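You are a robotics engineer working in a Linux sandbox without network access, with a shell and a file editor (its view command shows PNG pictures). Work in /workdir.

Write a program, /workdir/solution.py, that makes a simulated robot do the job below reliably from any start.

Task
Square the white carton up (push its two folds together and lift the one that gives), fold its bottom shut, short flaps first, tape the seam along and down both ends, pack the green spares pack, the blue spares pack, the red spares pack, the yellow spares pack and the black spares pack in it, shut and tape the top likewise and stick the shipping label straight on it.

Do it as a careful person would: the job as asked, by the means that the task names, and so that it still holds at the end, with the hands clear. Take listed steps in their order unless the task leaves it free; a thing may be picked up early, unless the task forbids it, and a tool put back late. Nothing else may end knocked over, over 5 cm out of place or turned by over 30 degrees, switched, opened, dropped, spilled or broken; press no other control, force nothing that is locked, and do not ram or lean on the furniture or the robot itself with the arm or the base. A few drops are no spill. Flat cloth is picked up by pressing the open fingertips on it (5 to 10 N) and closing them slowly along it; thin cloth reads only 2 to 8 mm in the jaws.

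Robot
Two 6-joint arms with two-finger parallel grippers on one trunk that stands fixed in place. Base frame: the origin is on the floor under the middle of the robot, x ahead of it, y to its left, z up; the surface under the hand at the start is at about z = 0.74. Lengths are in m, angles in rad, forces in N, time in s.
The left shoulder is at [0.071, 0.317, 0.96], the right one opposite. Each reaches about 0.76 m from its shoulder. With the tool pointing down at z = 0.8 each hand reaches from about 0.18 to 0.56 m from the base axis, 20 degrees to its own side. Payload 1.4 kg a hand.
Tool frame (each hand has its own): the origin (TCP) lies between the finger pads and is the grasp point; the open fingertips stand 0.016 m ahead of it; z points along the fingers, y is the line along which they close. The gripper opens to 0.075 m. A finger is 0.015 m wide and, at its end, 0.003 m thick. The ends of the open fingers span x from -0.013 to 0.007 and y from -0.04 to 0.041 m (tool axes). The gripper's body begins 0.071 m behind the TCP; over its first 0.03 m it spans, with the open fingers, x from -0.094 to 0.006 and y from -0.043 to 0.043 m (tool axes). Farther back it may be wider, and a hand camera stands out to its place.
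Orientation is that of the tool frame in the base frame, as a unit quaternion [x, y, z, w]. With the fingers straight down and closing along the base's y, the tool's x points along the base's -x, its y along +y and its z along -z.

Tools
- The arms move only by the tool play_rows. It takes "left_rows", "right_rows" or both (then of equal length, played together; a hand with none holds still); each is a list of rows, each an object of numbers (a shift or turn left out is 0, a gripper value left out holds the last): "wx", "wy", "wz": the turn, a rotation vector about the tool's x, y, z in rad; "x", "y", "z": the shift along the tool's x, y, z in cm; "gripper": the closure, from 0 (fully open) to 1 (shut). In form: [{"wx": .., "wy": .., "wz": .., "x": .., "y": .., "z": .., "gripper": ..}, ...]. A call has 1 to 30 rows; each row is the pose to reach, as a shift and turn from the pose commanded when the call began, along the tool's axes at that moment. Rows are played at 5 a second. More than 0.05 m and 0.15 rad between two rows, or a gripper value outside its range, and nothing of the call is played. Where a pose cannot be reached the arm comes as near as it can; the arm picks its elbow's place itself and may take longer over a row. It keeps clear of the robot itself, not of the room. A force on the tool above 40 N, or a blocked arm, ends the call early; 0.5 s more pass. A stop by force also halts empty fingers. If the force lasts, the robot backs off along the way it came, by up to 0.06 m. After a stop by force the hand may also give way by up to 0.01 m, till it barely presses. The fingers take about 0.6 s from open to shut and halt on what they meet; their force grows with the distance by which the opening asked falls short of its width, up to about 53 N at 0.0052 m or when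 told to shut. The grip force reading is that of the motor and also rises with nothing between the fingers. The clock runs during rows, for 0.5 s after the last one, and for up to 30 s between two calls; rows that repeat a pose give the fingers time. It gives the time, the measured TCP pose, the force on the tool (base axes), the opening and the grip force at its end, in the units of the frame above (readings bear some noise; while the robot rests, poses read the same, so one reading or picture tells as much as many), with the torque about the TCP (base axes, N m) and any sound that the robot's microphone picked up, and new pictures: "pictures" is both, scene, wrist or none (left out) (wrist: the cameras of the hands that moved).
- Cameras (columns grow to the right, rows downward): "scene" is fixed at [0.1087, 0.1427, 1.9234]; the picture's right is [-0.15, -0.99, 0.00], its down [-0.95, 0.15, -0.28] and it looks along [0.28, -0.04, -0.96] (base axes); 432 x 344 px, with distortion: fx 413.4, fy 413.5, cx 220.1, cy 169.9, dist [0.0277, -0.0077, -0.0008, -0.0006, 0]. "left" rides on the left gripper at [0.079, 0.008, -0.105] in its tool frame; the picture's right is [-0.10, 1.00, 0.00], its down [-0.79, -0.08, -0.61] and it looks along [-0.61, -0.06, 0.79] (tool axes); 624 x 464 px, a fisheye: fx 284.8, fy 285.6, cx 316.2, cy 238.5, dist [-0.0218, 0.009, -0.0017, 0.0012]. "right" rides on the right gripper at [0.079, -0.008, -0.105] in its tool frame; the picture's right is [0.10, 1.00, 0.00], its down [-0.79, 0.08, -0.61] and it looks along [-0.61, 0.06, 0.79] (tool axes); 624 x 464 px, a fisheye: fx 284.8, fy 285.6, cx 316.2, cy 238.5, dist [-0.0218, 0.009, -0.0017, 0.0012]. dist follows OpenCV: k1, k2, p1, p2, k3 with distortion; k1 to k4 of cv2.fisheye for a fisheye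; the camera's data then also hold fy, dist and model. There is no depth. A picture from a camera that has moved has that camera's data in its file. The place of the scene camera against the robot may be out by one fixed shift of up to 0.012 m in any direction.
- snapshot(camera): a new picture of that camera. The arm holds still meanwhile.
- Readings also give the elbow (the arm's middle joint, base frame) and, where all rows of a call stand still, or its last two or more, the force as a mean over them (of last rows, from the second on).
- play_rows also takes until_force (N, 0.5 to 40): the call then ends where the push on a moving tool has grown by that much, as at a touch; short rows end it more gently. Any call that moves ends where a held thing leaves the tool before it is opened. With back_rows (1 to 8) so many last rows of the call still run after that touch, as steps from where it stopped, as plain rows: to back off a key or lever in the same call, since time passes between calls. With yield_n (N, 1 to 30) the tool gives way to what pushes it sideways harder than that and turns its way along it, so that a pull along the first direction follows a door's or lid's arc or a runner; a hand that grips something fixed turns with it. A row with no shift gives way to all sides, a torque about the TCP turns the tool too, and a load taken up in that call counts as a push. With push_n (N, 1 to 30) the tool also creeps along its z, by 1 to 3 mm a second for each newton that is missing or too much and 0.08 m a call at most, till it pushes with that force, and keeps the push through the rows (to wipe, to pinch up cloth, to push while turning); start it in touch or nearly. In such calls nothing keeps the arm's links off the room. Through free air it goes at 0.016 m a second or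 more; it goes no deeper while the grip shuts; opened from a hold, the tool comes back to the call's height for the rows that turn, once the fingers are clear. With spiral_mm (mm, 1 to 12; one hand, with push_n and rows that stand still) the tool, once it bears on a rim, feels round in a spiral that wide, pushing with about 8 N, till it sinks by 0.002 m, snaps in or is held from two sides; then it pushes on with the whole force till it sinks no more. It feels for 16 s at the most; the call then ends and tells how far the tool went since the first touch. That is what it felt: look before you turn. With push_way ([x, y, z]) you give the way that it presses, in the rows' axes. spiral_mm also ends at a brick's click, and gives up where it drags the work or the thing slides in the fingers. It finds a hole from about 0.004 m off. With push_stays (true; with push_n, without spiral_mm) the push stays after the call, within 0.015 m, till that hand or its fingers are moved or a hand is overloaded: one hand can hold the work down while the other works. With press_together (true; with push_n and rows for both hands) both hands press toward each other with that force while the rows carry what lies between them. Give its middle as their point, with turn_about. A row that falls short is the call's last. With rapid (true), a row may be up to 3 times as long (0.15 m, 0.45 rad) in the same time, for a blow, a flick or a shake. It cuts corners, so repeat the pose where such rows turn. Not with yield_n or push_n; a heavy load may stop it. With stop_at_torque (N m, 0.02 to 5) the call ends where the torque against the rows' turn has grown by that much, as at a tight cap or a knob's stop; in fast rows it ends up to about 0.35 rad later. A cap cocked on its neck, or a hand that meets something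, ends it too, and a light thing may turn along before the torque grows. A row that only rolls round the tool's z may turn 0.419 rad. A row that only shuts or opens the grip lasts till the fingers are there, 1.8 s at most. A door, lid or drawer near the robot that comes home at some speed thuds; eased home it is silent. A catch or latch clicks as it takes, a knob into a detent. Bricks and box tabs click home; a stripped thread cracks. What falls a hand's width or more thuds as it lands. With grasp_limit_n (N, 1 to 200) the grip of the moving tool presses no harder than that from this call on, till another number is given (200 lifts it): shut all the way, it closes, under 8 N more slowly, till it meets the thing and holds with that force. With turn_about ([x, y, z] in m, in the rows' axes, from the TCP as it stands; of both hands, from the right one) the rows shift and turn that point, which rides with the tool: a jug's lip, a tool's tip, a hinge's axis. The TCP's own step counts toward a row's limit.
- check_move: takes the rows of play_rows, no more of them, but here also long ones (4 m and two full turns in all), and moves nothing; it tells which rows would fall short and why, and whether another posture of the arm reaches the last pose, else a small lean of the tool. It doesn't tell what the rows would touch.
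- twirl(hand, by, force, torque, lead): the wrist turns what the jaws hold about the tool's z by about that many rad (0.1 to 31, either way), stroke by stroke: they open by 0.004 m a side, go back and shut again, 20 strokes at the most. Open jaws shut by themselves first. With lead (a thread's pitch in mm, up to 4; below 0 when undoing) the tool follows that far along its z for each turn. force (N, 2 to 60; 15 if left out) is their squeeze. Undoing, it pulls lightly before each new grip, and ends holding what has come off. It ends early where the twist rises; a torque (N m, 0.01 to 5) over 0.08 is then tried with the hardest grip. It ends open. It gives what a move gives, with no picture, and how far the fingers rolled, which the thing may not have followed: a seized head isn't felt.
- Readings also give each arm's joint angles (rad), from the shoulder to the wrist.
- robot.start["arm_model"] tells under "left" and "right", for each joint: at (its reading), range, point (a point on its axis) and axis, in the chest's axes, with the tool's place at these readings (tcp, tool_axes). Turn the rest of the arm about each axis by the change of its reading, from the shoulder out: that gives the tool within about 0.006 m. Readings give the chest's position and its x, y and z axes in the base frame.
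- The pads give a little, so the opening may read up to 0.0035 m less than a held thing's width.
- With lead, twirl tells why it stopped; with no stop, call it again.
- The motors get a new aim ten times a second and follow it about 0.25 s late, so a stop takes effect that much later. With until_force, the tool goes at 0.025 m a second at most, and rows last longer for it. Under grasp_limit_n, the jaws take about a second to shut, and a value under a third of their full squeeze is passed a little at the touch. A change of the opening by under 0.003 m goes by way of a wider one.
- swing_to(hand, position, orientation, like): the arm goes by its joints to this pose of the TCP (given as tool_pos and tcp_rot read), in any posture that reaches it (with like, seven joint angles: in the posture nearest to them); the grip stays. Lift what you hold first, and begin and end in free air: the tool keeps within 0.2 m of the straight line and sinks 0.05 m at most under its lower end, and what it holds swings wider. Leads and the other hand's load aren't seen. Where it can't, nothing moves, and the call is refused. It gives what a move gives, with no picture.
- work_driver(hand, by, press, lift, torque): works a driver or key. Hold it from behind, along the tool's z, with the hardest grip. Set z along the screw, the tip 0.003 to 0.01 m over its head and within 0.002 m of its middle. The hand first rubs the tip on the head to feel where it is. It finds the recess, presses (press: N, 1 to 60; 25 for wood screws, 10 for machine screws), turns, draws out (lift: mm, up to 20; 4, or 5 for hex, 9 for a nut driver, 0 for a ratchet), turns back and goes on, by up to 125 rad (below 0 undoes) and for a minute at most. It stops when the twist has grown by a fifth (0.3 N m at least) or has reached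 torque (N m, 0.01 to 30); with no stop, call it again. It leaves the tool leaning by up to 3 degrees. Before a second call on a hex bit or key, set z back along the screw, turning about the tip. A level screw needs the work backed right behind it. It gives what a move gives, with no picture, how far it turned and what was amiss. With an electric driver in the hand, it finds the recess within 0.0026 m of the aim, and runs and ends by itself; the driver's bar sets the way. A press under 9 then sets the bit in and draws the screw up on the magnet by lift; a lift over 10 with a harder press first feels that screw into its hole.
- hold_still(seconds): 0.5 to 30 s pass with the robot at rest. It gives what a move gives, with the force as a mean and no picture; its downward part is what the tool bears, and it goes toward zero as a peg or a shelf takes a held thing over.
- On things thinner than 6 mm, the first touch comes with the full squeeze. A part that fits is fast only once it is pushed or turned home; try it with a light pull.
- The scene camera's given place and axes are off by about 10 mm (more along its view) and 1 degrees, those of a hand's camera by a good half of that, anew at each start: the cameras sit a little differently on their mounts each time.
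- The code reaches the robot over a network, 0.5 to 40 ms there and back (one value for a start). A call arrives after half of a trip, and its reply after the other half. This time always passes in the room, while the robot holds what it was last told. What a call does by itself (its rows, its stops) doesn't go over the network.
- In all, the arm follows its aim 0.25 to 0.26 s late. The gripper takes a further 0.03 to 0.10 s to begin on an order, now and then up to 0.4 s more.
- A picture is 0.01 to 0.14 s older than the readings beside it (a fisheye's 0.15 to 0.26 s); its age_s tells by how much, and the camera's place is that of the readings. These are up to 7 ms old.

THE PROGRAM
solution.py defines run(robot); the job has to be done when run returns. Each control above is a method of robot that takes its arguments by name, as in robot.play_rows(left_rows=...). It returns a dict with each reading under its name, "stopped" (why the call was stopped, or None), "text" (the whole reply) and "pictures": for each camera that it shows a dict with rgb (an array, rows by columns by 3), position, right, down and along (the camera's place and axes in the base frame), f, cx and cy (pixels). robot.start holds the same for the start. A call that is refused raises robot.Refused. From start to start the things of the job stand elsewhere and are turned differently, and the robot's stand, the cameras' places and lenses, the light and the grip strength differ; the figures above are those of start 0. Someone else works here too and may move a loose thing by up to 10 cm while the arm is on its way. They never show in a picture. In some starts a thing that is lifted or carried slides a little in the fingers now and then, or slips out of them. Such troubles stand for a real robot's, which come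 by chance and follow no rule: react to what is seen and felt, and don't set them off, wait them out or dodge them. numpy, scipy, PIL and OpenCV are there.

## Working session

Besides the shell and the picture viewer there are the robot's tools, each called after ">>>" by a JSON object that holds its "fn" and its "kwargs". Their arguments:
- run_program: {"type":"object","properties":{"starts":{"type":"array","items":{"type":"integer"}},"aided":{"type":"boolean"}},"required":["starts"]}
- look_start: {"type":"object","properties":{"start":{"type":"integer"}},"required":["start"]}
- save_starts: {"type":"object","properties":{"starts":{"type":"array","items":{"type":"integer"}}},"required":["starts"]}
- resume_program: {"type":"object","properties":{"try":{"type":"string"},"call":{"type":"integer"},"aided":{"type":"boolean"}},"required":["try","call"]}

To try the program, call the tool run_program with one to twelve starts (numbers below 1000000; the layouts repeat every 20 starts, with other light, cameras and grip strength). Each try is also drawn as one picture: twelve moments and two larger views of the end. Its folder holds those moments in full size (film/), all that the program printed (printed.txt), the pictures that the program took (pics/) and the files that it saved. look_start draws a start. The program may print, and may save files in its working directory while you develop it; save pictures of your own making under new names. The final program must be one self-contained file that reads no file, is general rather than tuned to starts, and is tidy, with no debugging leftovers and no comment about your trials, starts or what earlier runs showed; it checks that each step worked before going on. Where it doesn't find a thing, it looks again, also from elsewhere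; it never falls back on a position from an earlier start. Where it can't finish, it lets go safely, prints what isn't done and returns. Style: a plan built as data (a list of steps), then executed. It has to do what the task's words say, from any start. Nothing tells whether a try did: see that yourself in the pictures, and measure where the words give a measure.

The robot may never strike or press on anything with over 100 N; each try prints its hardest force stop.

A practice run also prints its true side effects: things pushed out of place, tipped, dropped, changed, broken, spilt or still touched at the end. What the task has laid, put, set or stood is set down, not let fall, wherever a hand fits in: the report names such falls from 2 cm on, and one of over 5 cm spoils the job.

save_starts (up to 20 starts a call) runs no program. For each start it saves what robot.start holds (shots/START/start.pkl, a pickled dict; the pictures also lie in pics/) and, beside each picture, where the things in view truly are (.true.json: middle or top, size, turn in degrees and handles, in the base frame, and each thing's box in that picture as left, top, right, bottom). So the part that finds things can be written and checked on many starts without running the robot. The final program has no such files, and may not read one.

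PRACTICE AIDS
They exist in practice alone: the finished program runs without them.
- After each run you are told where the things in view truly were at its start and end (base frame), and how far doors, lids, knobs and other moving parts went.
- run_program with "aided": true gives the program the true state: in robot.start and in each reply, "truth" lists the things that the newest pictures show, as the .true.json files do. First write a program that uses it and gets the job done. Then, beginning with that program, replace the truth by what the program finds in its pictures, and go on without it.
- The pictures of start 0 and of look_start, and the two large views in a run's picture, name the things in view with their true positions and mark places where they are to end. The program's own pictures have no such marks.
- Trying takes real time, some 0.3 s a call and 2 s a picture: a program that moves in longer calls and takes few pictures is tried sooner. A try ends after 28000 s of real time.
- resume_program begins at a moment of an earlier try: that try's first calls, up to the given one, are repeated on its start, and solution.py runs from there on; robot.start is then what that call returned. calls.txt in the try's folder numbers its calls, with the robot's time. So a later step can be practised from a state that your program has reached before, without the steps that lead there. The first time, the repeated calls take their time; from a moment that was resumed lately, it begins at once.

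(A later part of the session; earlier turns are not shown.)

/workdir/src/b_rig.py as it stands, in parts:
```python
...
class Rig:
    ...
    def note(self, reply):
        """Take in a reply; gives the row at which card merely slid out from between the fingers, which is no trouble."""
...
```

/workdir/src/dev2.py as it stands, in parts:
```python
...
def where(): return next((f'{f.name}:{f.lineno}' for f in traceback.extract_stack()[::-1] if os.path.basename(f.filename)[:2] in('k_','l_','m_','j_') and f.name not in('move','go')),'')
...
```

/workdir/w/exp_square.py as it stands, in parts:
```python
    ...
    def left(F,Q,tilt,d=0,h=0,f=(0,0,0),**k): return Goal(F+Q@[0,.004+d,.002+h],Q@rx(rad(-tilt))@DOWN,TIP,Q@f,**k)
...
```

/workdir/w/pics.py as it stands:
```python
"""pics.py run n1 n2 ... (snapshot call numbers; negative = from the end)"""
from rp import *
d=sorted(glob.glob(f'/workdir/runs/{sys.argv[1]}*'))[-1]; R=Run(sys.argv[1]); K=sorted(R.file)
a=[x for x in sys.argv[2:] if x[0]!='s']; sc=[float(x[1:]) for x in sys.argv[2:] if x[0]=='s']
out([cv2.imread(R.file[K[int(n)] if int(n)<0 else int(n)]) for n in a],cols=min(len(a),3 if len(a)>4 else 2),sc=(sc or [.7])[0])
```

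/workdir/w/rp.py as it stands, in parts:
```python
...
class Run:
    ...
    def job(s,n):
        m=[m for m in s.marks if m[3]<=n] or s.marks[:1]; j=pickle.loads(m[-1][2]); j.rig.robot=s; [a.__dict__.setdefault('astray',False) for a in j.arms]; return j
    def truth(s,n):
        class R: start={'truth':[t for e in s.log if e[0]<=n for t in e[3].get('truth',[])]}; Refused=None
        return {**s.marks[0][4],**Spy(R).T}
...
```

```bash
cd /workdir; cat w/rp.py; grep -n "" runs/094_start57/trace.txt | sed -n '/#120 /,/#150 /p' | cut -c1-220 | head -50
```

```text
"""offline replay of a run's views"""
import sys; sys.path[:0]=['/workdir/src','/workdir/w']
from dev2 import *
import json
class Run:
    def __init__(s,name):
        s.d=d=sorted(glob.glob(f'/workdir/runs/{name}*'))[-1]; s.log=pickle.load(open(d+'/log.pkl','rb')); s.marks=pickle.load(open(d+'/job.pkl','rb'))
        snaps=[e for e in s.log if e[1]=='snapshot']; fs=sorted(glob.glob(d+'/pics/*.png'),key=lambda f:int(os.path.basename(f).split('_')[0]))[-len(snaps):]
        s.file={e[0]:f for e,f in zip(snaps,fs)}; s.hand={e[0]:e[2]['camera'] for e in snaps}
    def job(s,n):
        m=[m for m in s.marks if m[3]<=n] or s.marks[:1]; j=pickle.loads(m[-1][2]); j.rig.robot=s; [a.__dict__.setdefault('astray',False) for a in j.arms]; return j
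    def truth(s,n):
        class R: start={'truth':[t for e in s.log if e[0]<=n for t in e[3].get('truth',[])]}; Refused=None
        return {**s.marks[0][4],**Spy(R).T}
    def snapshot(s,camera): return {'pictures':{camera:s.pic}}
    def view(s,j,n):
        j.rig.note(dict([e[3] for e in s.log if e[0]<=n and 'clock' in e[3] and 'left_tool_pos' in e[3]][-1],stopped=None,text='')); f=s.file[n]
        s.pic=json.load(open(f[:-4]+'.json')); s.pic['rgb']=cv2.imread(f)[...,::-1]; s.pic.setdefault('f',s.pic.get('fx')); s.n=n; j.rig.settled=True
        return j.eyes.view(getattr(j,s.hand[n]))
def wire(im,v,corners,col):
    for a,b in corners[v.silhouette(corners)]: cv2.polylines(im,[np.int32(v.pixels(np.linspace(a,b,12))*8)],0,col,1,cv2.LINE_AA,3)
def bgr(v): return np.ascontiguousarray(v.rgb[...,::-1])
def out(ims,cols=2,sc=.8):
    ims=[cv2.resize(i if i.ndim==3 else cv2.cvtColor(i,8),None,fx=sc,fy=sc,interpolation=cv2.INTER_AREA) for i in ims]
    while len(ims)%cols: ims.append(ims[0]*0)
    cv2.imwrite('/workdir/w/a.png',np.vstack([np.hstack(ims[i:i+cols]) for i in range(0,len(ims),cols)]))
def true_pack(T,c): p=make_pack(c); p.frame=standing(*T[c]['centre'][:2],rad(T[c]['yaw'])); return p
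def showfit(j,V):
    ims=[]; C=j.carton
    filled=[corners_of(box,0.012) for name,thing in j.things.items() if name!='table' for box in thing.boxes()]
    tt=j.things["table"].frame(block([*(TABLE_SIZE - 0.08), 0], [*TABLE_SIZE / 2, 0]))
    for v in V:
        im=bgr(v); o=C.outlines[0]
        ins=v.within(C.frame(C.solids[0]))&v.clear; tn=v.maps['table'].astype(int)-v.maps['wall']
        if C.raised(): ins&=~v.cover(np.vstack(C.raised()))
        bes=v.cover(tt)&v.cover(C.frame(resting((0.5,0.7,0.3))))&~v.cover(*filled)&v.clear
        im[(ins&(tn>100))>0]=(0,255,0); im[(bes&(tn<-150))>0]=(255,0,255)
        wire(im,v,C.frame(o[0]),(0,0,255)); e,r=v.edges(C.frame,o,6)
        for u in v.pixels(v.p+r@v.R.T): cv2.circle(im,np.int32(u+.5).tolist(),1,(255,255,0),-1)
        ims.append(im)
    return ims
95:#120 t=202 take:65 L e[ 0 -2  0] F[-3  0  4] w39.8 m0.86  
96:#121 t=203 take:69 L e[ 1 -1 -1] F[ 1  1 -5] w39.8 m0.75  
97:#122 t=206 put:81 L e[ 2 -2 -1] F[-4 -2 -2] w39.8 m0.67  
98:#123 t=207 put:82 L e[-1 -1  1] F[1 1 4] w39.8 m0.77  
99:#124 t=209 put:84 L e[ 0 -1 -1] F[0 0 2] w63.8 m0.77  
100:#125 t=211 put:85 L e[ 3  0 -1] F[ 1  0 -2] w63.8 m0.54  
101:== 3 move the packs out of the way  lab(+0 +3 +0.5)gre(+2 +1 -0.8)red(+1 +1 +0.5)bla(+1 +2 +0.1) gun(-3 -3 +1.0)blu(+3 -0 +0.0)yel(-1 +3 +1.0) bbf=0 bw=178 ftf=0 lbf=0 ltf=0 lw=2 rbf=-0 rw=2
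102:#127 t=216 find_tube:9 L e[-1 -1 -2] F[ 1  1 -1] w63.8 m0.49 R e[-2  1 -1] F[1 0 2] w46.8 m0.50  
103:   fit [258.] 2   #130 misfit 0.000 flat 2 [0.388 0.056] 8.7
104:   fit [258.] 2   #130 misfit 0.000 flat 2 [0.388 0.056] 8.7
105:   fit [113.] 2   #130 misfit 0.002 tube 10 [0.385 0.062] 8.0
106:   fit [77.] 2   #130 misfit 0.021 tube 15 [0.38  0.055] 7.9
107:   fit [73.] 2   #130 misfit 0.033 tube 20 [0.378 0.053] 3.9
108:   fit [44.] 2   #130 misfit 0.092 tube 25 [0.384 0.053] 11.4
109:   fit [45.] 2   #130 misfit 0.122 tube 30 [0.386 0.054] 10.8
110:   fit [41.] 2   #130 misfit 0.144 tube 35 [0.387 0.054] 10.9
111:   fit [29.] 2   #130 misfit 0.159 tube 40 [0.384 0.049] 12.5
112:   fit [28.] 2   #130 misfit 0.189 tube 45 [0.386 0.052] 11.4
113:   fit [22.] 2   #130 misfit 0.212 tube 50 [0.384 0.052] 12.1
114:   fit [19.] 2   #130 misfit 0.235 tube 55 [0.384 0.051] 12.3
115:   fit [34.] 2   #130 misfit 0.239 tube 60 [0.375 0.048] 14.6
116:   fit [29.] 2   #130 misfit 0.280 tube 65 [0.39  0.052] 9.7
117:   fit [30.] 2   #130 misfit 0.299 tube 70 [0.391 0.052] 9.0
118:   fit [26.] 2   #130 misfit 0.310 tube 75 [0.384 0.05 ] 12.1
119:   fit [25.] 2   #130 misfit 0.334 tube 80 [0.391 0.052] 9.2
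120:   fit [25.] 2   #130 misfit 0.349 tube 85 [0.391 0.051] 8.9
121:   fit [25.] 2   #130 misfit 0.362 tube 90 [0.391 0.051] 8.9
122:   fit [25.] 2   #130 misfit 0.361 tube 95 [0.391 0.051] 8.7
123:   fit [25.] 2   #130 misfit 0.359 tube 100 [0.391 0.05 ] 8.6
124:   fit [28.] 2   #130 misfit 0.360 tube 105 [0.385 0.072] 9.8
125:#131 t=223 pry_open:40 L e[-2  0 -1] F[1 1 1] w0.0 m0.41 R e[2 1 1] F[-2  0  1] w0.0 m0.65  
126:   #134 misfit 0.000 flat 2 [0.388 0.056] 8.7
127:#135 t=226 back_up:17 L e[0 0 0] F[-3  3  6] w0.0 m0.39 R e[0 0 0] F[ 3  1 -2] w0.0 m0.79  stopped in row 7 (left hand): the force on the tool passed its limit at 47 N (the readings are from after the stop); the comm
128:TROUBLE the move was stopped: stopped in row 7 (left hand): the force on the tool passed its limit at 47 N (the readings are from after the stop); the commanded pose is now the measured one
129:#138 t=228 let_go:114 L e[ 2 -1  2] F[-6  4 11] w7.8 m0.39 R e[0 0 0] F[-1  0  1] w8.1 m0.79  
130:#139 t=231 let_go:115 L e[3 1 2] F[ 0  0 -2] w8.1 m0.37 R e[ 1 -1 -1] F[ 1  0 -2] w8.1 m0.56  
131:#140 t=234 rest:36 L e[ 1 -1  1] F[-2  0 -2] w8.1 m0.16 R e[-2  0 -1] F[3 0 1] w8.1 m0.17  
132:#142 t=240 find_tube:9 L e[-1 -1 -1] F[1 0 1] w8.1 m0.49 R e[-1  0 -1] F[0 0 1] w8.1 m0.49  
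133:   fit [249.] 2   #145 misfit 0.000 flat 2 [0.39  0.054] 9.0
134:   fit [249.] 2   #145 misfit 0.000 flat 2 [0.39  0.054] 9.0
135:   fit [128.] 2   #145 misfit 0.004 tube 10 [0.387 0.063] 8.3
136:   fit [61.] 2   #145 misfit 0.034 tube 15 [0.388 0.055] 9.0
137:   fit [45.] 2   #145 misfit 0.069 tube 20 [0.39  0.052] 9.0
138:   fit [42.] 2   #145 misfit 0.101 tube 25 [0.391 0.052] 9.0
139:   fit [40.] 2   #145 misfit 0.129 tube 30 [0.391 0.052] 9.1
140:   fit [39.] 2   #145 misfit 0.154 tube 35 [0.392 0.052] 9.1
141:   fit [35.] 2   #145 misfit 0.164 tube 40 [0.39  0.046] 10.4
142:   fit [42.] 2   #145 misfit 0.186 tube 45 [0.397 0.019] 9.5
143:   fit [26.] 2   #145 misfit 0.214 tube 50 [0.393 0.051] 9.6
144:   fit [26.] 2   #145 misfit 0.235 tube 55 [0.393 0.05 ] 9.8
```

```bash
cd /workdir; cat src/k_table.py
```

```text
from j_job import *

# What is looked for at first: by which hand, and between which corners.
SOUGHT = {"sheet": ("left", (0.48, -0.3), (0.9, 0.45)), "feeder": ("right", (0.22, -0.68), (0.82, -0.05)),
          "gun": ("right", (0.12, -0.58), (0.6, 0)), **dict.fromkeys(PACKS, ("left", (0.12, -0.1), (0.85, 0.78))),
          "table": ("right", (0.08, -0.78), (0.38, -0.35))}


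def calibrate(job):
    """Find the flat carton, and from many views of it how the arms and their cameras are off."""
    job.things["unseen"] = UNSEEN
    job.rest(*job.arms)
    for y, swing in ((0.05, 20), (0.15, 0), (-0.05, 40)):
        views = job.eyes.look(job.arms, np.array([0.42, y, TABLE]), 0.42, 55, swing)
        match, frame = max((search([view], FLAT_PATTERN, (0.17, -0.25), (0.62, 0.35), rad(range(-42, 43, 6))) for view in views), key=lambda found: found[0])
        if match > 0.6:
            break
    else:
        raise Trouble("the flat carton is not to be seen")
    carton = Carton(frame.then(-Y * FLAT_MIDDLE))
    for arm in job.arms:
        job.rest(job.rig.other(arm))
        for goal in job.planner.varied_views(arm, frame(Y * 0.04 * arm.side), 7):
            job.go({arm: goal})
            views.append(job.eyes.view(arm))
    if job.eyes.calibrate(views, [carton], WIDE)[0] < 60 * len(views):
        raise Trouble("the views of the flat carton do not agree")
    job.things["carton"], job.first_views = carton, views


def survey(job):
    """Find everything else on the table, and refine the calibration on all of it."""
    makers = {"table": make_table, "sheet": make_sheet, "feeder": make_feeder, "gun": make_gun}
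    views, found = list(job.first_views), {}
    for arm, (x, y) in product(job.arms[::-1], ((0.55, 0.3), (0.4, 0.45))):
        job.rest(job.rig.other(arm))
        views += job.eyes.look([arm], np.array([x, y * arm.side, TABLE]), 0.38, 65)
    for name, (hand, low, high) in SOUGHT.items():
        found[name] = make_pack(name) if name in PACKS else makers[name]()
        if name == "table":
            high = high[0], min(high[1], found["feeder"].frame.p[1] - 0.06, found["gun"].frame.p[1] - 0.12)
        targets = list(product((0.7, 0.3), repeat=2))
        while not job.eyes.spot(found[name], views, low, high):
            if not targets:
                raise Trouble(f"the {name} is not to be seen")
            arm = getattr(job, hand)
            job.rest(job.rig.other(arm))
            views += job.eyes.look([arm], np.r_[low + np.subtract(high, low) * targets.pop(), TABLE], 0.38, 60)
    job.things.update(found)
    del job.things["unseen"]
    job.rest(job.left)
    views += job.eyes.find(job.right, "feeder")
    job.eyes.calibrate(views, [thing for thing in job.things.values() if thing.outlines], CLOSE)
    job.gun_home = job.things["gun"].frame
    job.layout.choose_stations()
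    job.layout.choose_station("label", {"gun": job.things["gun"]}, [label_knack(job.things["feeder"])])


def ready_gun(job):
    """See that the tape gun lies aside, turned so that it can be taken up for taping."""
    arm, gun = job.right, job.things["gun"]
    cartons = [Carton(job.layout.stations[name].frame, STATIONS[name][0], shut=90) for name in ("bottom", "top")]
    handy = lambda frame, room: all(any(job.usable(arm, "gun", frame, [TAPING_GRASPS[carton.stance]], room, carton=carton)) for carton in cartons)
    if (job.carton.stance != "flat" or job.layout.spare(gun) > 0) and handy(gun.frame, 0.005):
        return
    for apart, spare in ((0.035, 0.035), (0.025, 0.015), (0.025, 0), (0.02, -0.015), (0.01, 0), (0.01, -0.015), (0.005, -0.03)):
        places = job.layout.free_places("gun", np.arange(0.16, 0.62, 0.015), np.arange(-0.6, -0.1, 0.015), range(-150, 151, 10), apart, spare)
        if job.carry(arm, "gun", (frame for frame in places if handy(frame, 0.012)), CARRY_GRASPS):
            return
    raise Trouble("there is no place to lay the tape gun aside")


def stowing_grasps(job, pack, berth, carton):
    """The grasps in which a pack goes to a berth, the roomiest first."""
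    arm, knack, walls = job.left, stow_knack(pack, berth), Carton(carton.frame, "upright")
    walls.hollow = True
    gap = job.planner.gauge(arm, ["carton"], {**job.layout.fixtures(), "carton": walls}, (), **knack.shape)
    rated = [(job.planner.rate(arm, knack.keys(arm, carton, grasp), gap, 0.005), grasp) for grasp, in knack.styles]
    return [grasp for room, grasp in sorted(rated, key=lambda pair: -min(pair[0], 0.012)) if room > 0.005]


def draw_near(job, colour):
    """Slide a pack that cannot be grasped where it lies toward the robot, under the fingertips."""
    arm, pack = job.left, job.things[colour]
    job.eyes.find(arm, colour)
    others, balls = [box for name, thing in job.things.items() if name != colour for box in thing.boxes()], pack.balls()
    frame, homeward = pack.frame, unit((arm_base(arm.hand) - pack.frame.p) * [1, 1, 0])

    def worth(shift):
        gap = min(box_gaps(Frame(frame.p + shift * share, frame.R).balls(balls), others).min() for share in np.linspace(0.2, 1, 5))
        graspable = any(job.usable(arm, colour, Frame(frame.p + shift, frame.R), pack_grasps(pack, FAR_TILTS), 0.02))
        return min(gap, 0.015), graspable, shift @ homeward - np.linalg.norm(shift) * (1.5 if graspable else 0)

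    shift = max((rz(rad(bearing)) @ homeward * length for bearing in range(-60, 61, 15) for length in (0.04, 0.07, 0.1, 0.14)), key=worth)
    tipping = lambda spot: np.max(np.abs(frame.local(spot + 0.7 * pack.size[2] * unit(shift)))[:2] - pack.size[:2] / 2)
    spots = sorted(frame(grid((0, 0.25, -0.25), (0, 0.12, -0.12, 0.24, -0.24), 1).reshape(-1, 3) * pack.size), key=tipping)
    spot, style = job.planner.choose(arm, f"reach the {colour} pack", product(spots, product(range(15, 46, 5), (0,), (0, 100, -100))),
                                     lambda spot, style: [dabbing(arm, spot + shift * k, style, up) for k in (0, 1) for up in (0, 0.03)],
                                     enough=0.01, touch=[colour], width=0.015)
    start, end = (dabbing(arm, spot + shift * k, style, 0, 6) for k in (0, 1))
    pull = start.push + 3 * unit(shift)
    job.go({arm: dabbing(arm, spot, style, 0.03, grip=1 if style[2] else 0.8)})
    job.move({arm: [dabbing(arm, spot, style), start, start.but(push=pull), end.but(push=pull), end,
                    dabbing(arm, spot + shift, style), dabbing(arm, spot + shift, style, 0.03)]}, speed=0.05)
    pack.frame = Frame(frame.p + shift, frame.R)
    job.eyes.find(arm, colour)


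def pack_places(job, colour, grasps, spare, carton):
    """Free places from which a pack can be taken in one of these grasps while the carton stands open."""
    places = job.layout.free_places(colour, np.arange(0.18, 0.66, 0.025), np.arange(0.1, 0.76, 0.025), range(0, 180, 30), 0.03, spare)
    return (frame for frame in places if any(job.usable(job.left, colour, frame, grasps, 0.018, open_carton=carton)))


def make_room(job):
    """Bring each pack to where it is out of the way, and can be grasped or drawn near past the open carton."""
    job.layout.choose_stations(gun=job.things["gun"])
    arm, carton = job.left, job.layout.stations["pack"]

    def lies_well(colour, spare):
        pack = job.things[colour]
        return job.layout.spare(pack) > spare / 2 and (carton.frame.local(pack.frame.p)[1] > HALF_LENGTH + 0.04 or any(
            job.usable(arm, colour, pack.frame, pack_grasps(pack, FAR_TILTS), max(spare / 2, 0.008), open_carton=carton)))

    for spare in (0.022, 0.022, 0.022, 0.012, 0.004, -0.01, -0.04):
        amiss = [colour for colour in PACKS if not lies_well(colour, spare)]
        if not amiss:
            return
        for colour in sorted(amiss, key=lambda colour: np.linalg.norm(job.things[colour].frame.p - arm_base(arm.hand))):
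            grasps = pack_grasps(job.things[colour], FAR_TILTS)
            if not any(job.usable(arm, colour, job.things[colour].frame, grasps)):
                draw_near(job, colour)
            if not lies_well(colour, spare):
                wishes = stowing_grasps(job, job.things[colour], BERTHS[colour], carton)[:4], grasps[:8]
                job.carry(arm, colour, chain(*(pack_places(job, colour, wish, max(spare, 0), carton) for wish in wishes)), grasps)
    raise Trouble("the packs cannot be got out of the way")


def bring_to_hand(job, colour, grasps):
    """Gives one of these grasps in which a pack can be taken, once it or the packs round it have been moved as needed."""
    arm, pack = job.left, job.things[colour]
    apart = lambda frame: np.linalg.norm(frame.p - pack.frame.p)
    for hemmed_in in (False, False, True, False, True, False, True, False):
        for grasp in job.usable(arm, colour, pack.frame, grasps):
            return grasp
        if job.carry(arm, colour, pack_places(job, colour, grasps[:4], -1, job.carton), pack_grasps(pack, FAR_TILTS)):
            continue
        for other in sorted(set(PACKS) & set(job.things) - {colour}, key=lambda other: apart(job.things[other].frame)) if hemmed_in else ():
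            ways = pack_grasps(job.things[other], FAR_TILTS)
            if job.carry(arm, other, (frame for frame in pack_places(job, other, ways[:2], -1, job.carton) if apart(frame) > 0.18), ways):
                break
        else:
            draw_near(job, colour)
    raise Trouble(f"the {colour} pack cannot be taken up for packing")


def free_berths(job, colour):
    """Berths for a pack, each on top of whatever lies there: those that bear it and keep it low first, and of these its own."""
    length, width, height = job.things[colour].size
    rated = []
    for x, y, _, lean in (BERTHS[colour], *SPARE_BERTHS):
        sole = patch(width / 2, length / 2, x, y)
        ground = np.zeros(len(sole))
        for pack in job.stowed:
            ground = np.maximum(ground, (np.abs(pack.frame.local(sole)) < pack.size / 2)[:, :2].all(1) * (pack.frame(pack.size)[2] - FLOOR))
        level = ground.max()
        rated.append((np.mean(ground > level - 0.005) < 0.55, max(level + height, 0.056), (x, y, level, lean)))
    return [berth for *_, berth in sorted(rated, key=lambda each: each[:2])]


def is_stowed(job, colour):
    """Look for a pack in the open carton, and note how it lies there."""
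    pack = job.eyes.find_inside(job.left, colour, {FLOOR} | {round(other.frame(other.size)[2], 3) for other in job.stowed})
    if pack:
        job.stowed.append(pack)
        del job.things[colour]
    return bool(pack)


def stow(job, colour):
    """Set a pack down in the open carton."""
    if colour not in job.things:
        return
    arm, pack = job.left, job.things[colour]
    job.rest(job.right)
    for berth in free_berths(job, colour):
        grasps = stowing_grasps(job, pack, berth, job.carton)
        if grasps:
            break
    grasp = bring_to_hand(job, colour, grasps)
    job.take(arm, colour, grasp)
    job.eyes.find_carton([job.right])
    job.rest(job.right)
    above, *down = stowing(job.carton, pack, berth, grasp)
    job.go({arm: above}, speed=0.16)
    job.move({arm: down}, speed=0.07)
    job.check_grip(arm, colour, pack.width)
    job.check_down(f"the {colour} pack does not go down to its berth", 0.012, arm)
    job.part_with(arm, Frame(np.add(berth[:3], UP * FLOOR), rz(np.pi / 2)))
    job.stowed.append(job.things.pop(colour))
    job.move({arm: arm.goal.but(grip=closure_for(pack.width + 0.008))}, rest=3)
    job.move({arm: above}, speed=0.1)


def recover(job):
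    """Let go safely, and find whatever has slipped from a hand."""
    job.let_go()
    for name, arm in list(job.fallen.items()):
        try:
            job.eyes.find(arm, name)
        except Trouble:
            if not (name in PACKS and job.carton.stance == "upright" and is_stowed(job, name)):
                raise
        del job.fallen[name]


def return_gun(job):
    """Lay the tape gun back where it was found."""
    gun = job.things["gun"]
    at_home = lambda: np.linalg.norm(gun.frame([-ROLL, ROLL]) - job.gun_home([-ROLL, ROLL]), axis=1).max() < 0.025
    if not at_home() and job.carry(job.right, "gun", [job.gun_home], CARRY_GRASPS):
        job.eyes.confirm(job.right, "gun")
    if not at_home():
        raise Trouble("the tape gun is not back at its place")
```

```bash
cd /workdir/w; cat > q.py <<'E'
from rp import *
R=Run('094_start57')
np.set_printoptions(precision=4,suppress=True)
for e in R.log:
    if e[0] in (131,135):
        r=e[3]; print(e[0],e[1],r['left_tool_pos'],r['left_tcp_rot'],r['left_contact_force'],r['left_torque'],r['left_elbow'],r['left_joint angles'] if 'left_joint angles' in r else '')
        if e[0]==135:
            for row in e[2]['left_rows']: print({k:round(v,3) for k,v in row.items()})
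T=R.truth(135)
for k,v in T.items():
    if 'centre' in v: print(k,v['centre'],v.get('size'),v.get('yaw'))
j=R.job(135)
j.rig.note([e[3] for e in R.log if e[0]==135][0])
print(j.left.where(TIP), TABLE, j.left.where(TIP+Y*.003))
E
python q.py; python pics.py 094_start57 133 134; ls ../runs/094_start57/film
```

```text
131 play_rows [0.3573, 0.1906, 0.7989] [-0.212, 0.913, -0.266, 0.226] [0.8, 0.8, 1.1] [-0.07, 0.06, 0.03] [0.1389, 0.2931, 1.217] [0.089, 0.225, 0.0, 2.642, -0.361, 1.223, 0.661]
135 play_rows [0.3538, 0.1913, 0.7515] [-0.214, 0.913, -0.27, 0.217] [-2.9, 3.1, 5.9] [0.13, 0.02, 0.0] [0.2, 0.2891, 1.195] [0.08, 0.473, 0.0, 2.66, -0.613, 1.204, 0.66]
{'x': 0.373, 'y': 0.629, 'z': 0.791, 'wx': -0.002, 'wy': 0.002, 'wz': -0.001}
{'x': 0.682, 'y': 1.194, 'z': 1.546, 'wx': -0.002, 'wy': 0.002, 'wz': -0.001}
{'x': 0.99, 'y': 1.758, 'z': 2.3, 'wx': -0.002, 'wy': 0.002, 'wz': -0.001}
{'x': 1.277, 'y': 2.309, 'z': 3.062, 'wx': -0.001, 'wy': 0.002, 'wz': -0.001}
{'x': 1.335, 'y': 2.719, 'z': 3.9, 'wx': 0.002, 'wy': -0.003, 'wz': 0.001}
{'x': 2.471, 'y': 4.212, 'z': 3.746, 'wx': -0.063, 'wy': 0.032, 'wz': -0.006}
{'x': 2.471, 'y': 4.212, 'z': 3.746, 'wx': -0.063, 'wy': 0.032, 'wz': -0.006}
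white carton [0.391, 0.057, 0.742] [0.24, 0.101, 0.004] -82.0
green [0.561, 0.27, 0.76] [0.09, 0.052, 0.04] 7.0
blue [0.302, 0.375, 0.756] [0.085, 0.05, 0.032] -90.0
red [0.537, 0.373, 0.753] [0.075, 0.045, 0.026] 146.0
yellow [0.406, 0.422, 0.755] [0.062, 0.04, 0.03] -1.0
black [0.353, 0.268, 0.752] [0.06, 0.036, 0.024] 124.0
shipping label [0.667, -0.457, 0.815] [0.076, 0.114, 0.0] -125.0
front bottom flap [0.298, 0.043, 0.742] None None
left bottom flap [0.297, 0.078, 0.749] None None
back bottom flap [0.323, -0.125, 0.752] None None
left wall [0.386, 0.092, 0.749] None None
back wall [0.416, -0.111, 0.752] None None
left top flap [0.475, 0.105, 0.749] None None
front top flap [0.484, 0.071, 0.742] None None
back top flap [0.509, -0.097, 0.752] None None
red tape gun [0.415, -0.476, 0.769] [0.307, 0.125, 0.058] -121.0
label feeder [0.689, -0.472, 0.777] [0.12, 0.118, 0.075] -125.0
right wall [0.421, -0.146, 0.745] None None
right bottom flap [0.332, -0.159, 0.745] None None
carton leaflet [0.754, 0.081, 0.873] [0.42, 0.193, 0.265] -89.0
00_0s.png
01_22s.png
02_46s.png
03_64s.png
04_84s.png
05_109s.png
06_136s.png
07_167s.png
08_198s.png
09_239s.png
10_301s.png
11_343s.pngTraceback (most recent call last):
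  File "/workdir/w/q.py", line 13, in <module>
    j.rig.note([e[3] for e in R.log if e[0]==135][0])
    ~~~~~~~~~~^^^^^^^^^^^^^^^^^^^^^^^^^^^^^^^^^^^^^^^
  File "/workdir/src/b_rig.py", line 132, in note
    raise Trouble("the move was stopped: " + why)
b_rig.Trouble: the move was stopped: stopped in row 7 (left hand): the force on the tool passed its limit at 47 N (the readings are from after the stop); the commanded pose is now the measured one
```

View /workdir/w/a.png

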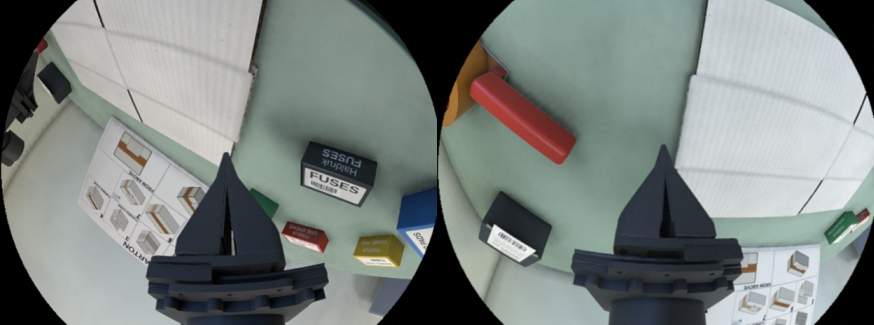

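```bash
cd /workdir; cat src/b_rig.py; grep -h "back_up:17" runs/09[2-4]*/trace.txt | cut -c1-110
```

```text
from a_base import *

STIFFNESS = np.array([250.0, 250.0, 250.0, 12.0, 12.0, 10.0])
STICTION = rad([0.08, 0.2, 0.2, 0.45, 0.55, 0.45])
NOTHING = np.zeros((0, 4))
JAWS = 0.075


def opening(closure):
    return JAWS * (1 - closure)


def closure_for(width):
    return float(np.clip(1 - width / JAWS, 0, 1))


class Trouble(Exception):
    """A step did not come out as it should."""


class Goal:
    """A tool pose, given by where a point of the tool is to be, with the push it gives there and the closure."""

    def __init__(self, spot, R, point=(0, 0, 0), push=(0, 0, 0), grip=None):
        self.spot, self.R, self.grip = np.array(spot, float), R, grip
        self.point, self.push = np.array(point, float), np.array(push, float)
        self.p = self.spot - R @ self.point

    def but(self, shift=(0, 0, 0), **changes):
        return Goal(**{"spot": self.spot + shift, "R": self.R, "point": self.point, "push": self.push, **changes})

    def toward(self, other, share):
        mix = lambda a, b: a + share * (b - a)
        return Goal(mix(self.p + self.R @ other.point, other.spot), self.R @ turned(share * rotvec(self.R.T @ other.R)),
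                    other.point, mix(self.push, other.push), other.grip)


class Arm:
    """One arm: how its readings are off, what it carries and what it was last told."""

    def __init__(self, hand, reply):
        self.hand, self.side = hand, SIDE[hand]
        self.errors = np.zeros(15)
        self.load, self.burden = None, NOTHING
        self.drag = np.zeros(6)
        self.read(reply)
        self.told, self.astray = None, True
        self.aim = self.q
        self.goal = Goal(*self.pose())
        camera, (p, R) = reply["pictures"][hand], self.reading
        self.eye = R.T @ (camera["position"] - p), R.T @ axes(camera["along"], camera["right"])

    def read(self, reply):
        self.reading = np.array(reply[self.hand + "_tool_pos"]), Rot.from_quat(reply[self.hand + "_tcp_rot"]).as_matrix()
        self.q = joints_for(self.hand, *self.reading)[0]
        self.width = reply[self.hand + "_gripper_width"]

    def pose(self, q=None, errors=None):
        """Where the tool truly is at these motor angles."""
        errors = self.errors if errors is None else errors
        P, R = arm_points(self.hand, (self.q if q is None else q) + errors[:6])
        return P[4] + errors[6:9], R

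    def camera(self, q, errors=None):
        errors = self.errors if errors is None else errors
        p, R = self.pose(q, errors)
        return p + R @ (self.eye[0] + errors[9:12]), R @ self.eye[1] @ turned(errors[12:])

    def where(self, point=TIP):
        p, R = self.pose()
        return p + R @ point

    def motors(self, goal):
        """Motor angles for a goal, and their least margin to a limit."""
        q, spare = joints_for(self.hand, goal.p - self.errors[6:9], goal.R)
        q = q - self.errors[:6]
        return q, min(np.min(q - Q_LOW), np.min(Q_HIGH - q), spare)

    def margin(self, goal):
        return self.motors(goal)[1]

    def strain(self, q, goal):
        """How far the joints give under the load and a goal's push."""
        torque = joint_torques(self.hand, q + self.errors[:6], goal.point, goal.push)
        if self.load:
            torque = torque + joint_torques(self.hand, q + self.errors[:6], self.load[1], UP * self.load[0])
        return torque / STIFFNESS

    def order(self, goal):
        """The pose to ask for, so that the soft joints come to rest at the goal."""
        q, margin = self.motors(goal)
        if margin < -0.06:
            raise Trouble(f"the {self.hand} hand does not reach {goal.spot.round(3)}")
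        self.drag = np.clip(self.drag + 3 * (q - self.aim), -STICTION, STICTION)
        self.aim = q
        P, R = arm_points(self.hand, np.clip(q + self.strain(q, goal) + self.drag, Q_LOW - 0.01, Q_HIGH + 0.01))
        return P[4], R


def subdivided(start, steps):
    """These steps (a pose for each arm), with more in between where one is too long for a row."""
    rows = []
    for before, now in zip([start] + steps, steps):
        n = int(1 + max(max(np.linalg.norm(now[arm].p - before[arm].p) / 0.049, np.linalg.norm(rotvec(before[arm].R.T @ now[arm].R)) / 0.147) for arm in now))
        rows += [{arm: before[arm].toward(now[arm], (i + 1) / n) for arm in now} for i in range(n)]
    return rows


class Rig:
    """Both arms, moved by goals in the base frame."""

    def __init__(self, robot):
        self.robot, self.last, self.settled = robot, robot.start, True
        self.left, self.right = self.arms = [Arm(hand, robot.start) for hand in SIDE]

    def other(self, arm):
        return self.right if arm is self.left else self.left

    def note(self, reply):
        """Take in a reply; gives the row at which card merely slid out from between the fingers, which is no trouble."""
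        self.last, self.settled = reply, False
        why = reply["stopped"] or "".join(re.findall(r"the arm would meet [^;]*", reply["text"])[:1])
        for arm in self.arms:
            arm.read(reply)
            arm.astray |= bool(why) or f"{arm.hand} hand out of reach" in reply["text"]
        slip = re.search(r"(\d*) \((\w+) hand\): the held thing left", why)
        if slip and not getattr(self, slip[2]).load:
            return max(int(slip[1] or 1), 1)
        if why:
            for arm in self.arms:
                arm.told, arm.aim, arm.goal = None, arm.q, Goal(*arm.pose())
            raise Trouble("the move was stopped: " + why)

    def regain(self, arms):
        """Rows start from the pose last commanded: where that is not known, command the one last told outright, or else the present one."""
        for arm in self.arms[::-1] * 4:
            if arm.astray and (arm.told or arm in arms):
                poses = [arm.told] * bool(arm.told) + [(arm.reading[0] + UP * 0.002, arm.reading[1])]
                arm.told, arm.astray = arm.reading, False
                for p, R in poses:
                    with suppress(self.robot.Refused):
                        self.note(self.robot.swing_to(hand=arm.hand, position=p.tolist(), orientation=Rot.from_matrix(R).as_quat().tolist()))
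                        arm.told = p, R
                        break

    def between(self, arm, a, b, share, by_joints):
        goal = a.toward(b, share)
        if by_joints and share < 1:
            qa, qb = arm.motors(a)[0], arm.motors(b)[0]
            p, R = arm.pose(qa + share * (qb - qa))
            goal = Goal(p + R @ goal.point, R, goal.point, goal.push, goal.grip)
        return goal

    def move(self, goals, speed=0.15, spin=0.65, by_joints=False, rest=0, **options):
        """Take each arm through its goals, all arms in step."""
        goals = {arm: [arm.goal] + (g if isinstance(g, list) else [g]) for arm, g in goals.items()}
        paths = {arm: [] for arm in goals}
        for k in range(1, max(map(len, goals.values()))):
            legs = {arm: (g[min(k - 1, len(g) - 1)], g[min(k, len(g) - 1)]) for arm, g in goals.items()}
            seconds = 0.2
            for arm, leg in legs.items():
                probe = [self.between(arm, *leg, share, by_joints) for share in np.linspace(0, 1, 7 if by_joints else 2)]
                for a, b in zip(probe, probe[1:]):
                    seconds = max(seconds, (len(probe) - 1) * max(np.linalg.norm(b.p - a.p) / speed, np.linalg.norm(rotvec(a.R.T @ b.R)) / spin))
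            n = int(np.ceil(5 * seconds - 1e-6))
            for arm, leg in legs.items():
                paths[arm] += [self.between(arm, *leg, (i + 1) / n, by_joints) for i in range(n)]
        self.play({arm: path + path[-1:] * rest for arm, path in paths.items()}, **options)

    def play(self, paths, **options):
        """Play goals as rows."""
        self.regain(paths)
        steps = [{arm: Goal(*arm.order(goal), grip=goal.grip) for arm, goal in zip(paths, goals)} for goals in zip(*paths.values())]
        steps = subdivided({arm: Goal(*arm.told) for arm in paths}, steps)
        while steps:
            rows = {arm.hand + "_rows": [] for arm in paths}
            count = 0
            for step in steps[:30]:
                turns = {arm: rotvec(arm.told[1].T @ step[arm].R) for arm in paths}
                if max(map(np.linalg.norm, turns.values())) > 2.6:
                    break
                count += 1
                for arm, goal in step.items():
                    values = [*(100 * arm.told[1].T @ (goal.p - arm.told[0])), *turns[arm]] + [goal.grip] * (goal.grip is not None)
                    rows[arm.hand + "_rows"].append(dict(zip(("x", "y", "z", "wx", "wy", "wz", "gripper"), map(float, values))))
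            count = self.note(self.robot.play_rows(**rows, **options)) or count
            for arm, goal in steps[count - 1].items():
                arm.told = goal.p, goal.R
            self.regain(paths)
            steps = subdivided({arm: Goal(*arm.told) for arm in paths}, steps[count:])
        for arm, path in paths.items():
            arm.goal = path[-1].but()

    def wait(self, seconds):
        self.note(self.robot.hold_still(seconds=seconds))
        self.settled = True

    def settle(self):
        if not self.settled:
            self.wait(0.5)

    def grip(self, closure, *arms, **options):
        self.play({arm: [arm.goal.but(grip=closure)] for arm in arms}, **options)
#127 t=223 back_up:17 L e[ 0  1 -2] F[ 5  5 11] w0.0 m0.42 R e[-1 -1  0] F[-1  0  2] w0.0 m0.85  
#145 t=264 back_up:17 L e[-1  2 -2] F[-1  0  9] w0.0 m0.34 R e[ 0  0 -1] F[-2  0  2] w44.8 m0.80  
#118 t=199 back_up:17 L e[-2  0  0] F[ 0  2 13] w0.0 m0.69 R e[ 1 -1  1] F[0 0 1] w0.0 m0.91  
#135 t=236 back_up:17 L e[-2  1  0] F[ 0  1 11] w0.0 m0.66 R e[ 0 -1  1] F[-3 -1  2] w44.6 m0.81  
#196 t=375 back_up:17 L e[-5  2 -2] F[ 0  4 14] w0.0 m0.83 R e[-1 -1  1] F[-1  1  2] w0.0 m0.74  
#214 t=416 back_up:17 L e[-5  2 -1] F[-2  2 10] w0.0 m0.83 R e[-1  1  1] F[-1  0  3] w45.1 m0.68  
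#189 t=324 back_up:17 L e[-1  1 -3] F[ 5  1 10] w0.0 m0.71 R e[-1  0  0] F[-2  0  1] w0.0 m0.86  
#206 t=361 back_up:17 L e[-1  3 -3] F[1 1 8] w0.0 m0.68 R e[-1  1 -1] F[ 0 -1  2] w44.6 m0.76  
#129 t=205 back_up:17 L e[-4  2 -1] F[ 2  3 13] w0.0 m0.89 R e[-1  0 -1] F[-1  1  2] w0.0 m0.77  
#147 t=245 back_up:17 L e[-3  2 -1] F[-2  2 10] w0.0 m0.88 R e[-1  0 -2] F[ 5 -2 -1] w44.8 m0.46  
#159 t=283 back_up:17 L e[-4  2 -2] F[ 0  3 11] w0.0 m0.94 R e[-1 -1  0] F[0 0 3] w0.0 m0.92  
#176 t=320 back_up:17 L e[-5  3 -2] F[ 1  1 10] w0.0 m0.94 R e[-2  2 -2] F[ 2 -1  1] w45.5 m0.63  
#97 t=173 back_up:17 L e[-2  1 -1] F[-3 -1 11] w0.0 m0.29 R e[-1 -1  0] F[-2 -1  2] w0.0 m0.87  
#115 t=213 back_up:17 L e[-3  1 -1] F[ 3  4 11] w0.0 m0.29 R e[1 0 1] F[-3 -2  2] w44.8 m0.85  
#141 t=234 back_up:17 L e[-4  1 -2] F[-4  1 12] w0.0 m0.92 R e[0 0 1] F[ 0 -1  2] w0.0 m0.54  
#158 t=271 back_up:17 L e[-2  2 -2] F[-2  1 10] w0.0 m0.91 R e[-3  1 -3] F[4 0 0] w44.8 m0.39  
#106 t=180 back_up:17 L e[-1  3 -4] F[ 3  2 10] w0.0 m0.91 R e[ 0 -1 -1] F[0 0 2] w0.0 m0.97  
#124 t=221 back_up:17 L e[-1  3 -4] F[0 0 7] w0.0 m0.90 R e[-1  0 -1] F[ 0 -1  2] w44.6 m0.75  
#135 t=226 back_up:17 L e[0 0 0] F[-3  3  6] w0.0 m0.39 R e[0 0 0] F[ 3  1 -2] w0.0 m0.79  stopped in row 7 (l
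#150 t=249 back_up:17 L e[0 0 0] F[-2  2  0] w0.0 m0.40 R e[0 0 0] F[ 4  0 -2] w0.0 m0.79  stopped in row 7 (l
#165 t=272 back_up:17 L e[0 0 0] F[-1  0  1] w0.0 m0.40 R e[0 0 0] F[0 0 0] w0.0 m0.78  stopped in row 7 (left
#180 t=296 back_up:17 L e[0 0 0] F[-1  0  2] w0.0 m0.41 R e[0 0 0] F[2 0 0] w0.0 m0.78  stopped in row 7 (left
#195 t=319 back_up:17 L e[0 0 0] F[-2  1  2] w0.0 m0.40 R e[0 0 0] F[ 2 -1  0] w0.0 m0.79  stopped in row 7 (l
#210 t=343 back_up:17 L e[0 0 0] F[0 0 2] w0.0 m0.41 R e[0 0 0] F[-1  0  0] w0.0 m0.78  stopped in row 7 (left
#108 t=178 back_up:17 L e[-3  3 -3] F[ 2  1 10] w0.0 m0.92 R e[0 0 0] F[-1 -1  1] w0.0 m0.97  
#125 t=218 back_up:17 L e[-2  3 -3] F[ 2  2 10] w0.0 m0.92 R e[ 0  0 -1] F[-1  0  2] w44.5 m0.74  
#127 t=214 back_up:17 L e[-4  1  0] F[ 0  2 14] w0.0 m0.79 R e[ 0 -1  0] F[-2  0  1] w0.0 m0.79  
#145 t=257 back_up:17 L e[-5 -2  1] F[-5  2 10] w0.0 m0.77 R e[ 0 -1  0] F[-1 -1  2] w45.4 m0.63  
#175 t=263 back_up:17 L e[-1  2  0] F[ 0  0 12] w0.0 m0.80 R e[2 1 3] F[ 0 -1  1] w0.0 m0.60  
#209 t=352 back_up:17 L e[-2  3  0] F[-1  2 14] w0.0 m0.72 R e[2 1 1] F[0 0 3] w0.0 m0.62  
#242 t=434 back_up:17 L e[-3  2 -1] F[-1  3 13] w0.0 m0.72 R e[-1  0  0] F[ 0 -1  2] w0.0 m0.66  
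#127 t=216 back_up:17 L e[0 2 2] F[ 0  2 13] w0.0 m0.60 R e[-1 -1  1] F[0 0 2] w0.0 m0.87  
#145 t=256 back_up:17 L e[-4 -1  2] F[-2  1 14] w0.0 m0.74 R e[-1 -1  0] F[-2 -1  2] w45.0 m0.71  
#126 t=209 back_up:17 L e[-2  1 -1] F[ 3  6 11] w0.0 m0.84 R e[-1 -1 -1] F[-3 -2  1] w0.0 m0.90  
#143 t=246 back_up:17 L e[ 0  1 -1] F[ 1  2 12] w0.0 m0.70 R e[-2  0 -1] F[-1 -1  2] w45.5 m0.74  
#129 t=216 back_up:17 L e[-2  4 -3] F[3 2 8] w0.0 m0.91 R e[0 0 0] F[0 0 2] w0.0 m0.89  
#146 t=254 back_up:17 L e[-3  3 -3] F[0 1 9] w0.0 m0.91 R e[ 0  0 -2] F[0 0 1] w44.5 m0.76  
#117 t=192 back_up:17 L e[-2  1  0] F[ 0  2 12] w0.0 m0.77 R e[-2 -1 -1] F[-1  0  2] w0.0 m0.81  
#134 t=230 back_up:17 L e[-2  1  0] F[ 1  2 13] w0.0 m0.75 R e[-1  0  0] F[0 0 2] w44.6 m0.50  
#116 t=203 back_up:17 L e[-5 -2  0] F[-3  7 20] w0.0 m0.72 R e[0 0 0] F[-1 -1  2] w0.0 m0.80  
#134 t=244 back_up:17 L e[-5  0  0] F[-3  3 15] w0.0 m0.77 R e[0 1 0] F[-4 -1  1] w45.0 m0.38  
#133 t=211 back_up:17 L e[ 0  3 -5] F[-4  0  7] w0.0 m0.78 R e[ 0 -2  1] F[0 1 2] w0.0 m0.59  
#150 t=249 back_up:17 L e[ 0  2 -5] F[4 4 9] w0.0 m0.76 R e[ 0  0 -1] F[ 0 -1  2] w45.2 m0.76  
```

```bash
cd /workdir; cat src/b_body.py | head -78; sed -n '/^def arm_points/,$p' src/a_base.py; grep -n "Q_LOW\|Q_HIGH" src/a_base.py | head -3
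```

```text
from a_base import *

FINGER = np.array([[0.002, 0.0015, 0.013, 0.003], [-0.005, 0.0015, 0.013, 0.003], [-0.018, 0.002, -0.003, 0.003],
                   [0.003, 0.004, -0.02, 0.004], [-0.033, 0.003, -0.02, 0.004], [0, 0.01, -0.04, 0.006],
                   [-0.055, 0.006, -0.042, 0.006], [0, 0.018, -0.062, 0.008], [-0.045, 0.018, -0.062, 0.008],
                   [-0.089, 0.012, -0.058, 0.008]])
PALM = np.array([[x, y, -0.082, 0.011] for x in (-0.084, -0.004) for y in (-0.033, 0, 0.033)]
                + [[-CRANK, 0, -0.095, 0.03], [-CRANK, 0, -0.125, 0.03], [-CRANK, 0, -HAND, 0.035],
                   [0.01, 0, -0.128, 0.007], [0.045, 0, -0.128, 0.007], [0.087, 0, -0.12, 0.018]])


class Frame:
    """A place and axes in the base frame."""

    def __init__(self, p, R=np.eye(3)):
        self.p, self.R = np.array(p, float), R
        self.yaw = np.arctan2(R[1, 0], R[0, 0])

    def __call__(self, points):
        return np.asarray(points, float) @ self.R.T + self.p

    def local(self, points):
        return (np.asarray(points, float) - self.p) @ self.R

    def then(self, p=(0, 0, 0), R=np.eye(3)):
        return Frame(self(p), self.R @ R)

    def toward(self, other, share):
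        return Frame(self.p + share * (other.p - self.p), self.R @ turned(share * rotvec(self.R.T @ other.R)))

    def box(self, size, middle=(0, 0, 0), R=np.eye(3)):
        return np.c_[self.R @ R, self(middle), np.asarray(size) / 2]

    def balls(self, balls):
        return np.c_[self(balls[:, :3]), balls[:, 3]]

    def inverse(self):
        return Frame(-self.p @ self.R, self.R.T)


def standing(x, y, yaw, z=TABLE):
    return Frame([x, y, z], rz(yaw))


def hand_balls(width):
    """Balls (middle and radius, tool axes) that outline a hand opened this wide."""
    finger = FINGER + [0, width / 2, 0, 0]
    return np.r_[finger, finger * [1, -1, 1, 1], PALM]


def arm_balls(hand, q):
    """Balls that outline an arm up to its wrist, and balls for its palm with the room that the robot leaves round the camera."""
    (shoulder, elbow, wrist, knuckle, tcp), R = arm_points(hand, q)
    swivel = rz(q[0])
    ridge = elbow - swivel @ ry(q[1] + q[2])[:, 0] * 0.06
    housing = Frame(knuckle, swivel @ ry(q[1] + q[2] + q[3]))([[-0.064, 0, -0.032], [-0.066, 0, -0.002]])
    middles = [shoulder + (elbow - shoulder) * k for k in (0, 0.25, 0.5, 0.75, 1)]
    middles += [ridge + (wrist - ridge) * k for k in (0.2, 0.4, 0.6, 0.8, 1)] + list(housing)
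    palm = Frame(tcp, R).balls(PALM)
    palm[-1, 3] += 0.012
    return np.c_[middles, [0.055, 0.038, 0.038, 0.038, 0.06, 0.043, 0.041, 0.041, 0.041, 0.041, 0.033, 0.033]], palm


def box_gaps(balls, boxes):
    """The distance of each ball from the nearest box."""
    boxes = np.asarray(boxes)
    d = np.abs((balls[None, :, :3] - boxes[:, None, :, 3]) @ boxes[:, :, :3]) - boxes[:, None, :, 4]
    return (np.linalg.norm(np.maximum(d, 0), axis=2) + np.minimum(d.max(2), 0)).min(0) - balls[:, 3]


def ball_gaps(balls, others):
    """The distance of each ball from the nearest of the others."""
    return (np.linalg.norm(balls[:, None, :3] - others[:, :3], axis=2) - others[:, 3]).min(1) - balls[:, 3]


BASE = Frame([0, 0, 0])
TRUNK = [BASE.box([0.325, 0.85, 0.06], [0, 0, 0.83]), BASE.box([0.09, 0.09, 1.5], [-0.05, 0, 0.75]), BASE.box([0.2, 0.28, 0.16], [-0.04, 0, 1.45]),
         *(BASE.box([0.08, 0.08, 0.06], arm_base(hand) - UP * 0.07) for hand in SIDE)]
def arm_points(hand, q):
    """Shoulder, elbow, two wrist points and TCP, and the tool's axes."""
    turn = rz(q[0])
    shoulder = arm_base(hand) + turn[:, 0] * 0.02
    elbow = shoulder + turn @ ry(q[1])[:, 2] * UPPER
    wrist = elbow + turn @ ry(q[1] + q[2] - FORE_BEND)[:, 2] * FORE
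    R = turn @ ry(q[1] + q[2] + q[3])
    knuckle = wrist + R[:, 2] * WRIST
    R = R @ rx(q[4]) @ rz(q[5])
    return np.array([shoulder, elbow, wrist, knuckle, knuckle + R @ [CRANK, 0, HAND]]), R


def joints_for(hand, p, R):
    """Joint angles for a tool pose, and a measure of the reach to spare (below 0: too far)."""
    w = p - R @ [CRANK, 0, HAND] - arm_base(hand)
    yaw = np.arctan2(w[1], w[0])
    M = rz(-yaw) @ R
    pitch = np.arctan2(M[0, 2], M[2, 2]) % (2 * np.pi)
    if pitch > 1.75 * np.pi:
        pitch -= 2 * np.pi
    lean = -np.arcsin(np.clip(M[1, 2], -1, 1))
    roll = np.arctan2(M[1, 0], M[1, 1])
    r = np.hypot(w[0], w[1]) - 0.02 - WRIST * np.sin(pitch)
    h = w[2] - WRIST * np.cos(pitch)
    c = (r * r + h * h - UPPER ** 2 - FORE ** 2) / (2 * UPPER * FORE)
    bend = np.arccos(np.clip(c, -1, 1))
    lift = np.arctan2(r, h) - np.arctan2(FORE * np.sin(bend), UPPER + FORE * np.cos(bend))
    q = np.array([yaw, lift, bend + FORE_BEND, pitch - lift - bend - FORE_BEND, lean, roll])
    return q, 1.5 * (1 - c)


def joint_torques(hand, q, point, force):
    """What a force at a point of the tool (tool axes) amounts to at the joints."""
    P, R = arm_points(hand, q)
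    across = rz(q[0])[:, 1]
    lines = [UP, across, across, across, R @ rz(-q[5])[:, 0], R[:, 2]]
    moments = np.cross(P[4] + R @ point - [arm_base(hand), P[0], P[1], P[2], P[3], P[3]], force)
    return np.einsum("ij,ij->i", lines, moments)


DOWN = axes(-UP, [-1, 0, 0])
TIP = np.array([0.0, 0.0, 0.016])
14:Q_LOW = np.array([-2.5, -1.53, 0.27, -1.53, -1.53, -2.05])
15:Q_HIGH = np.array([2.5, 2.05, 3.05, 1.53, 1.53, 2.05])
```

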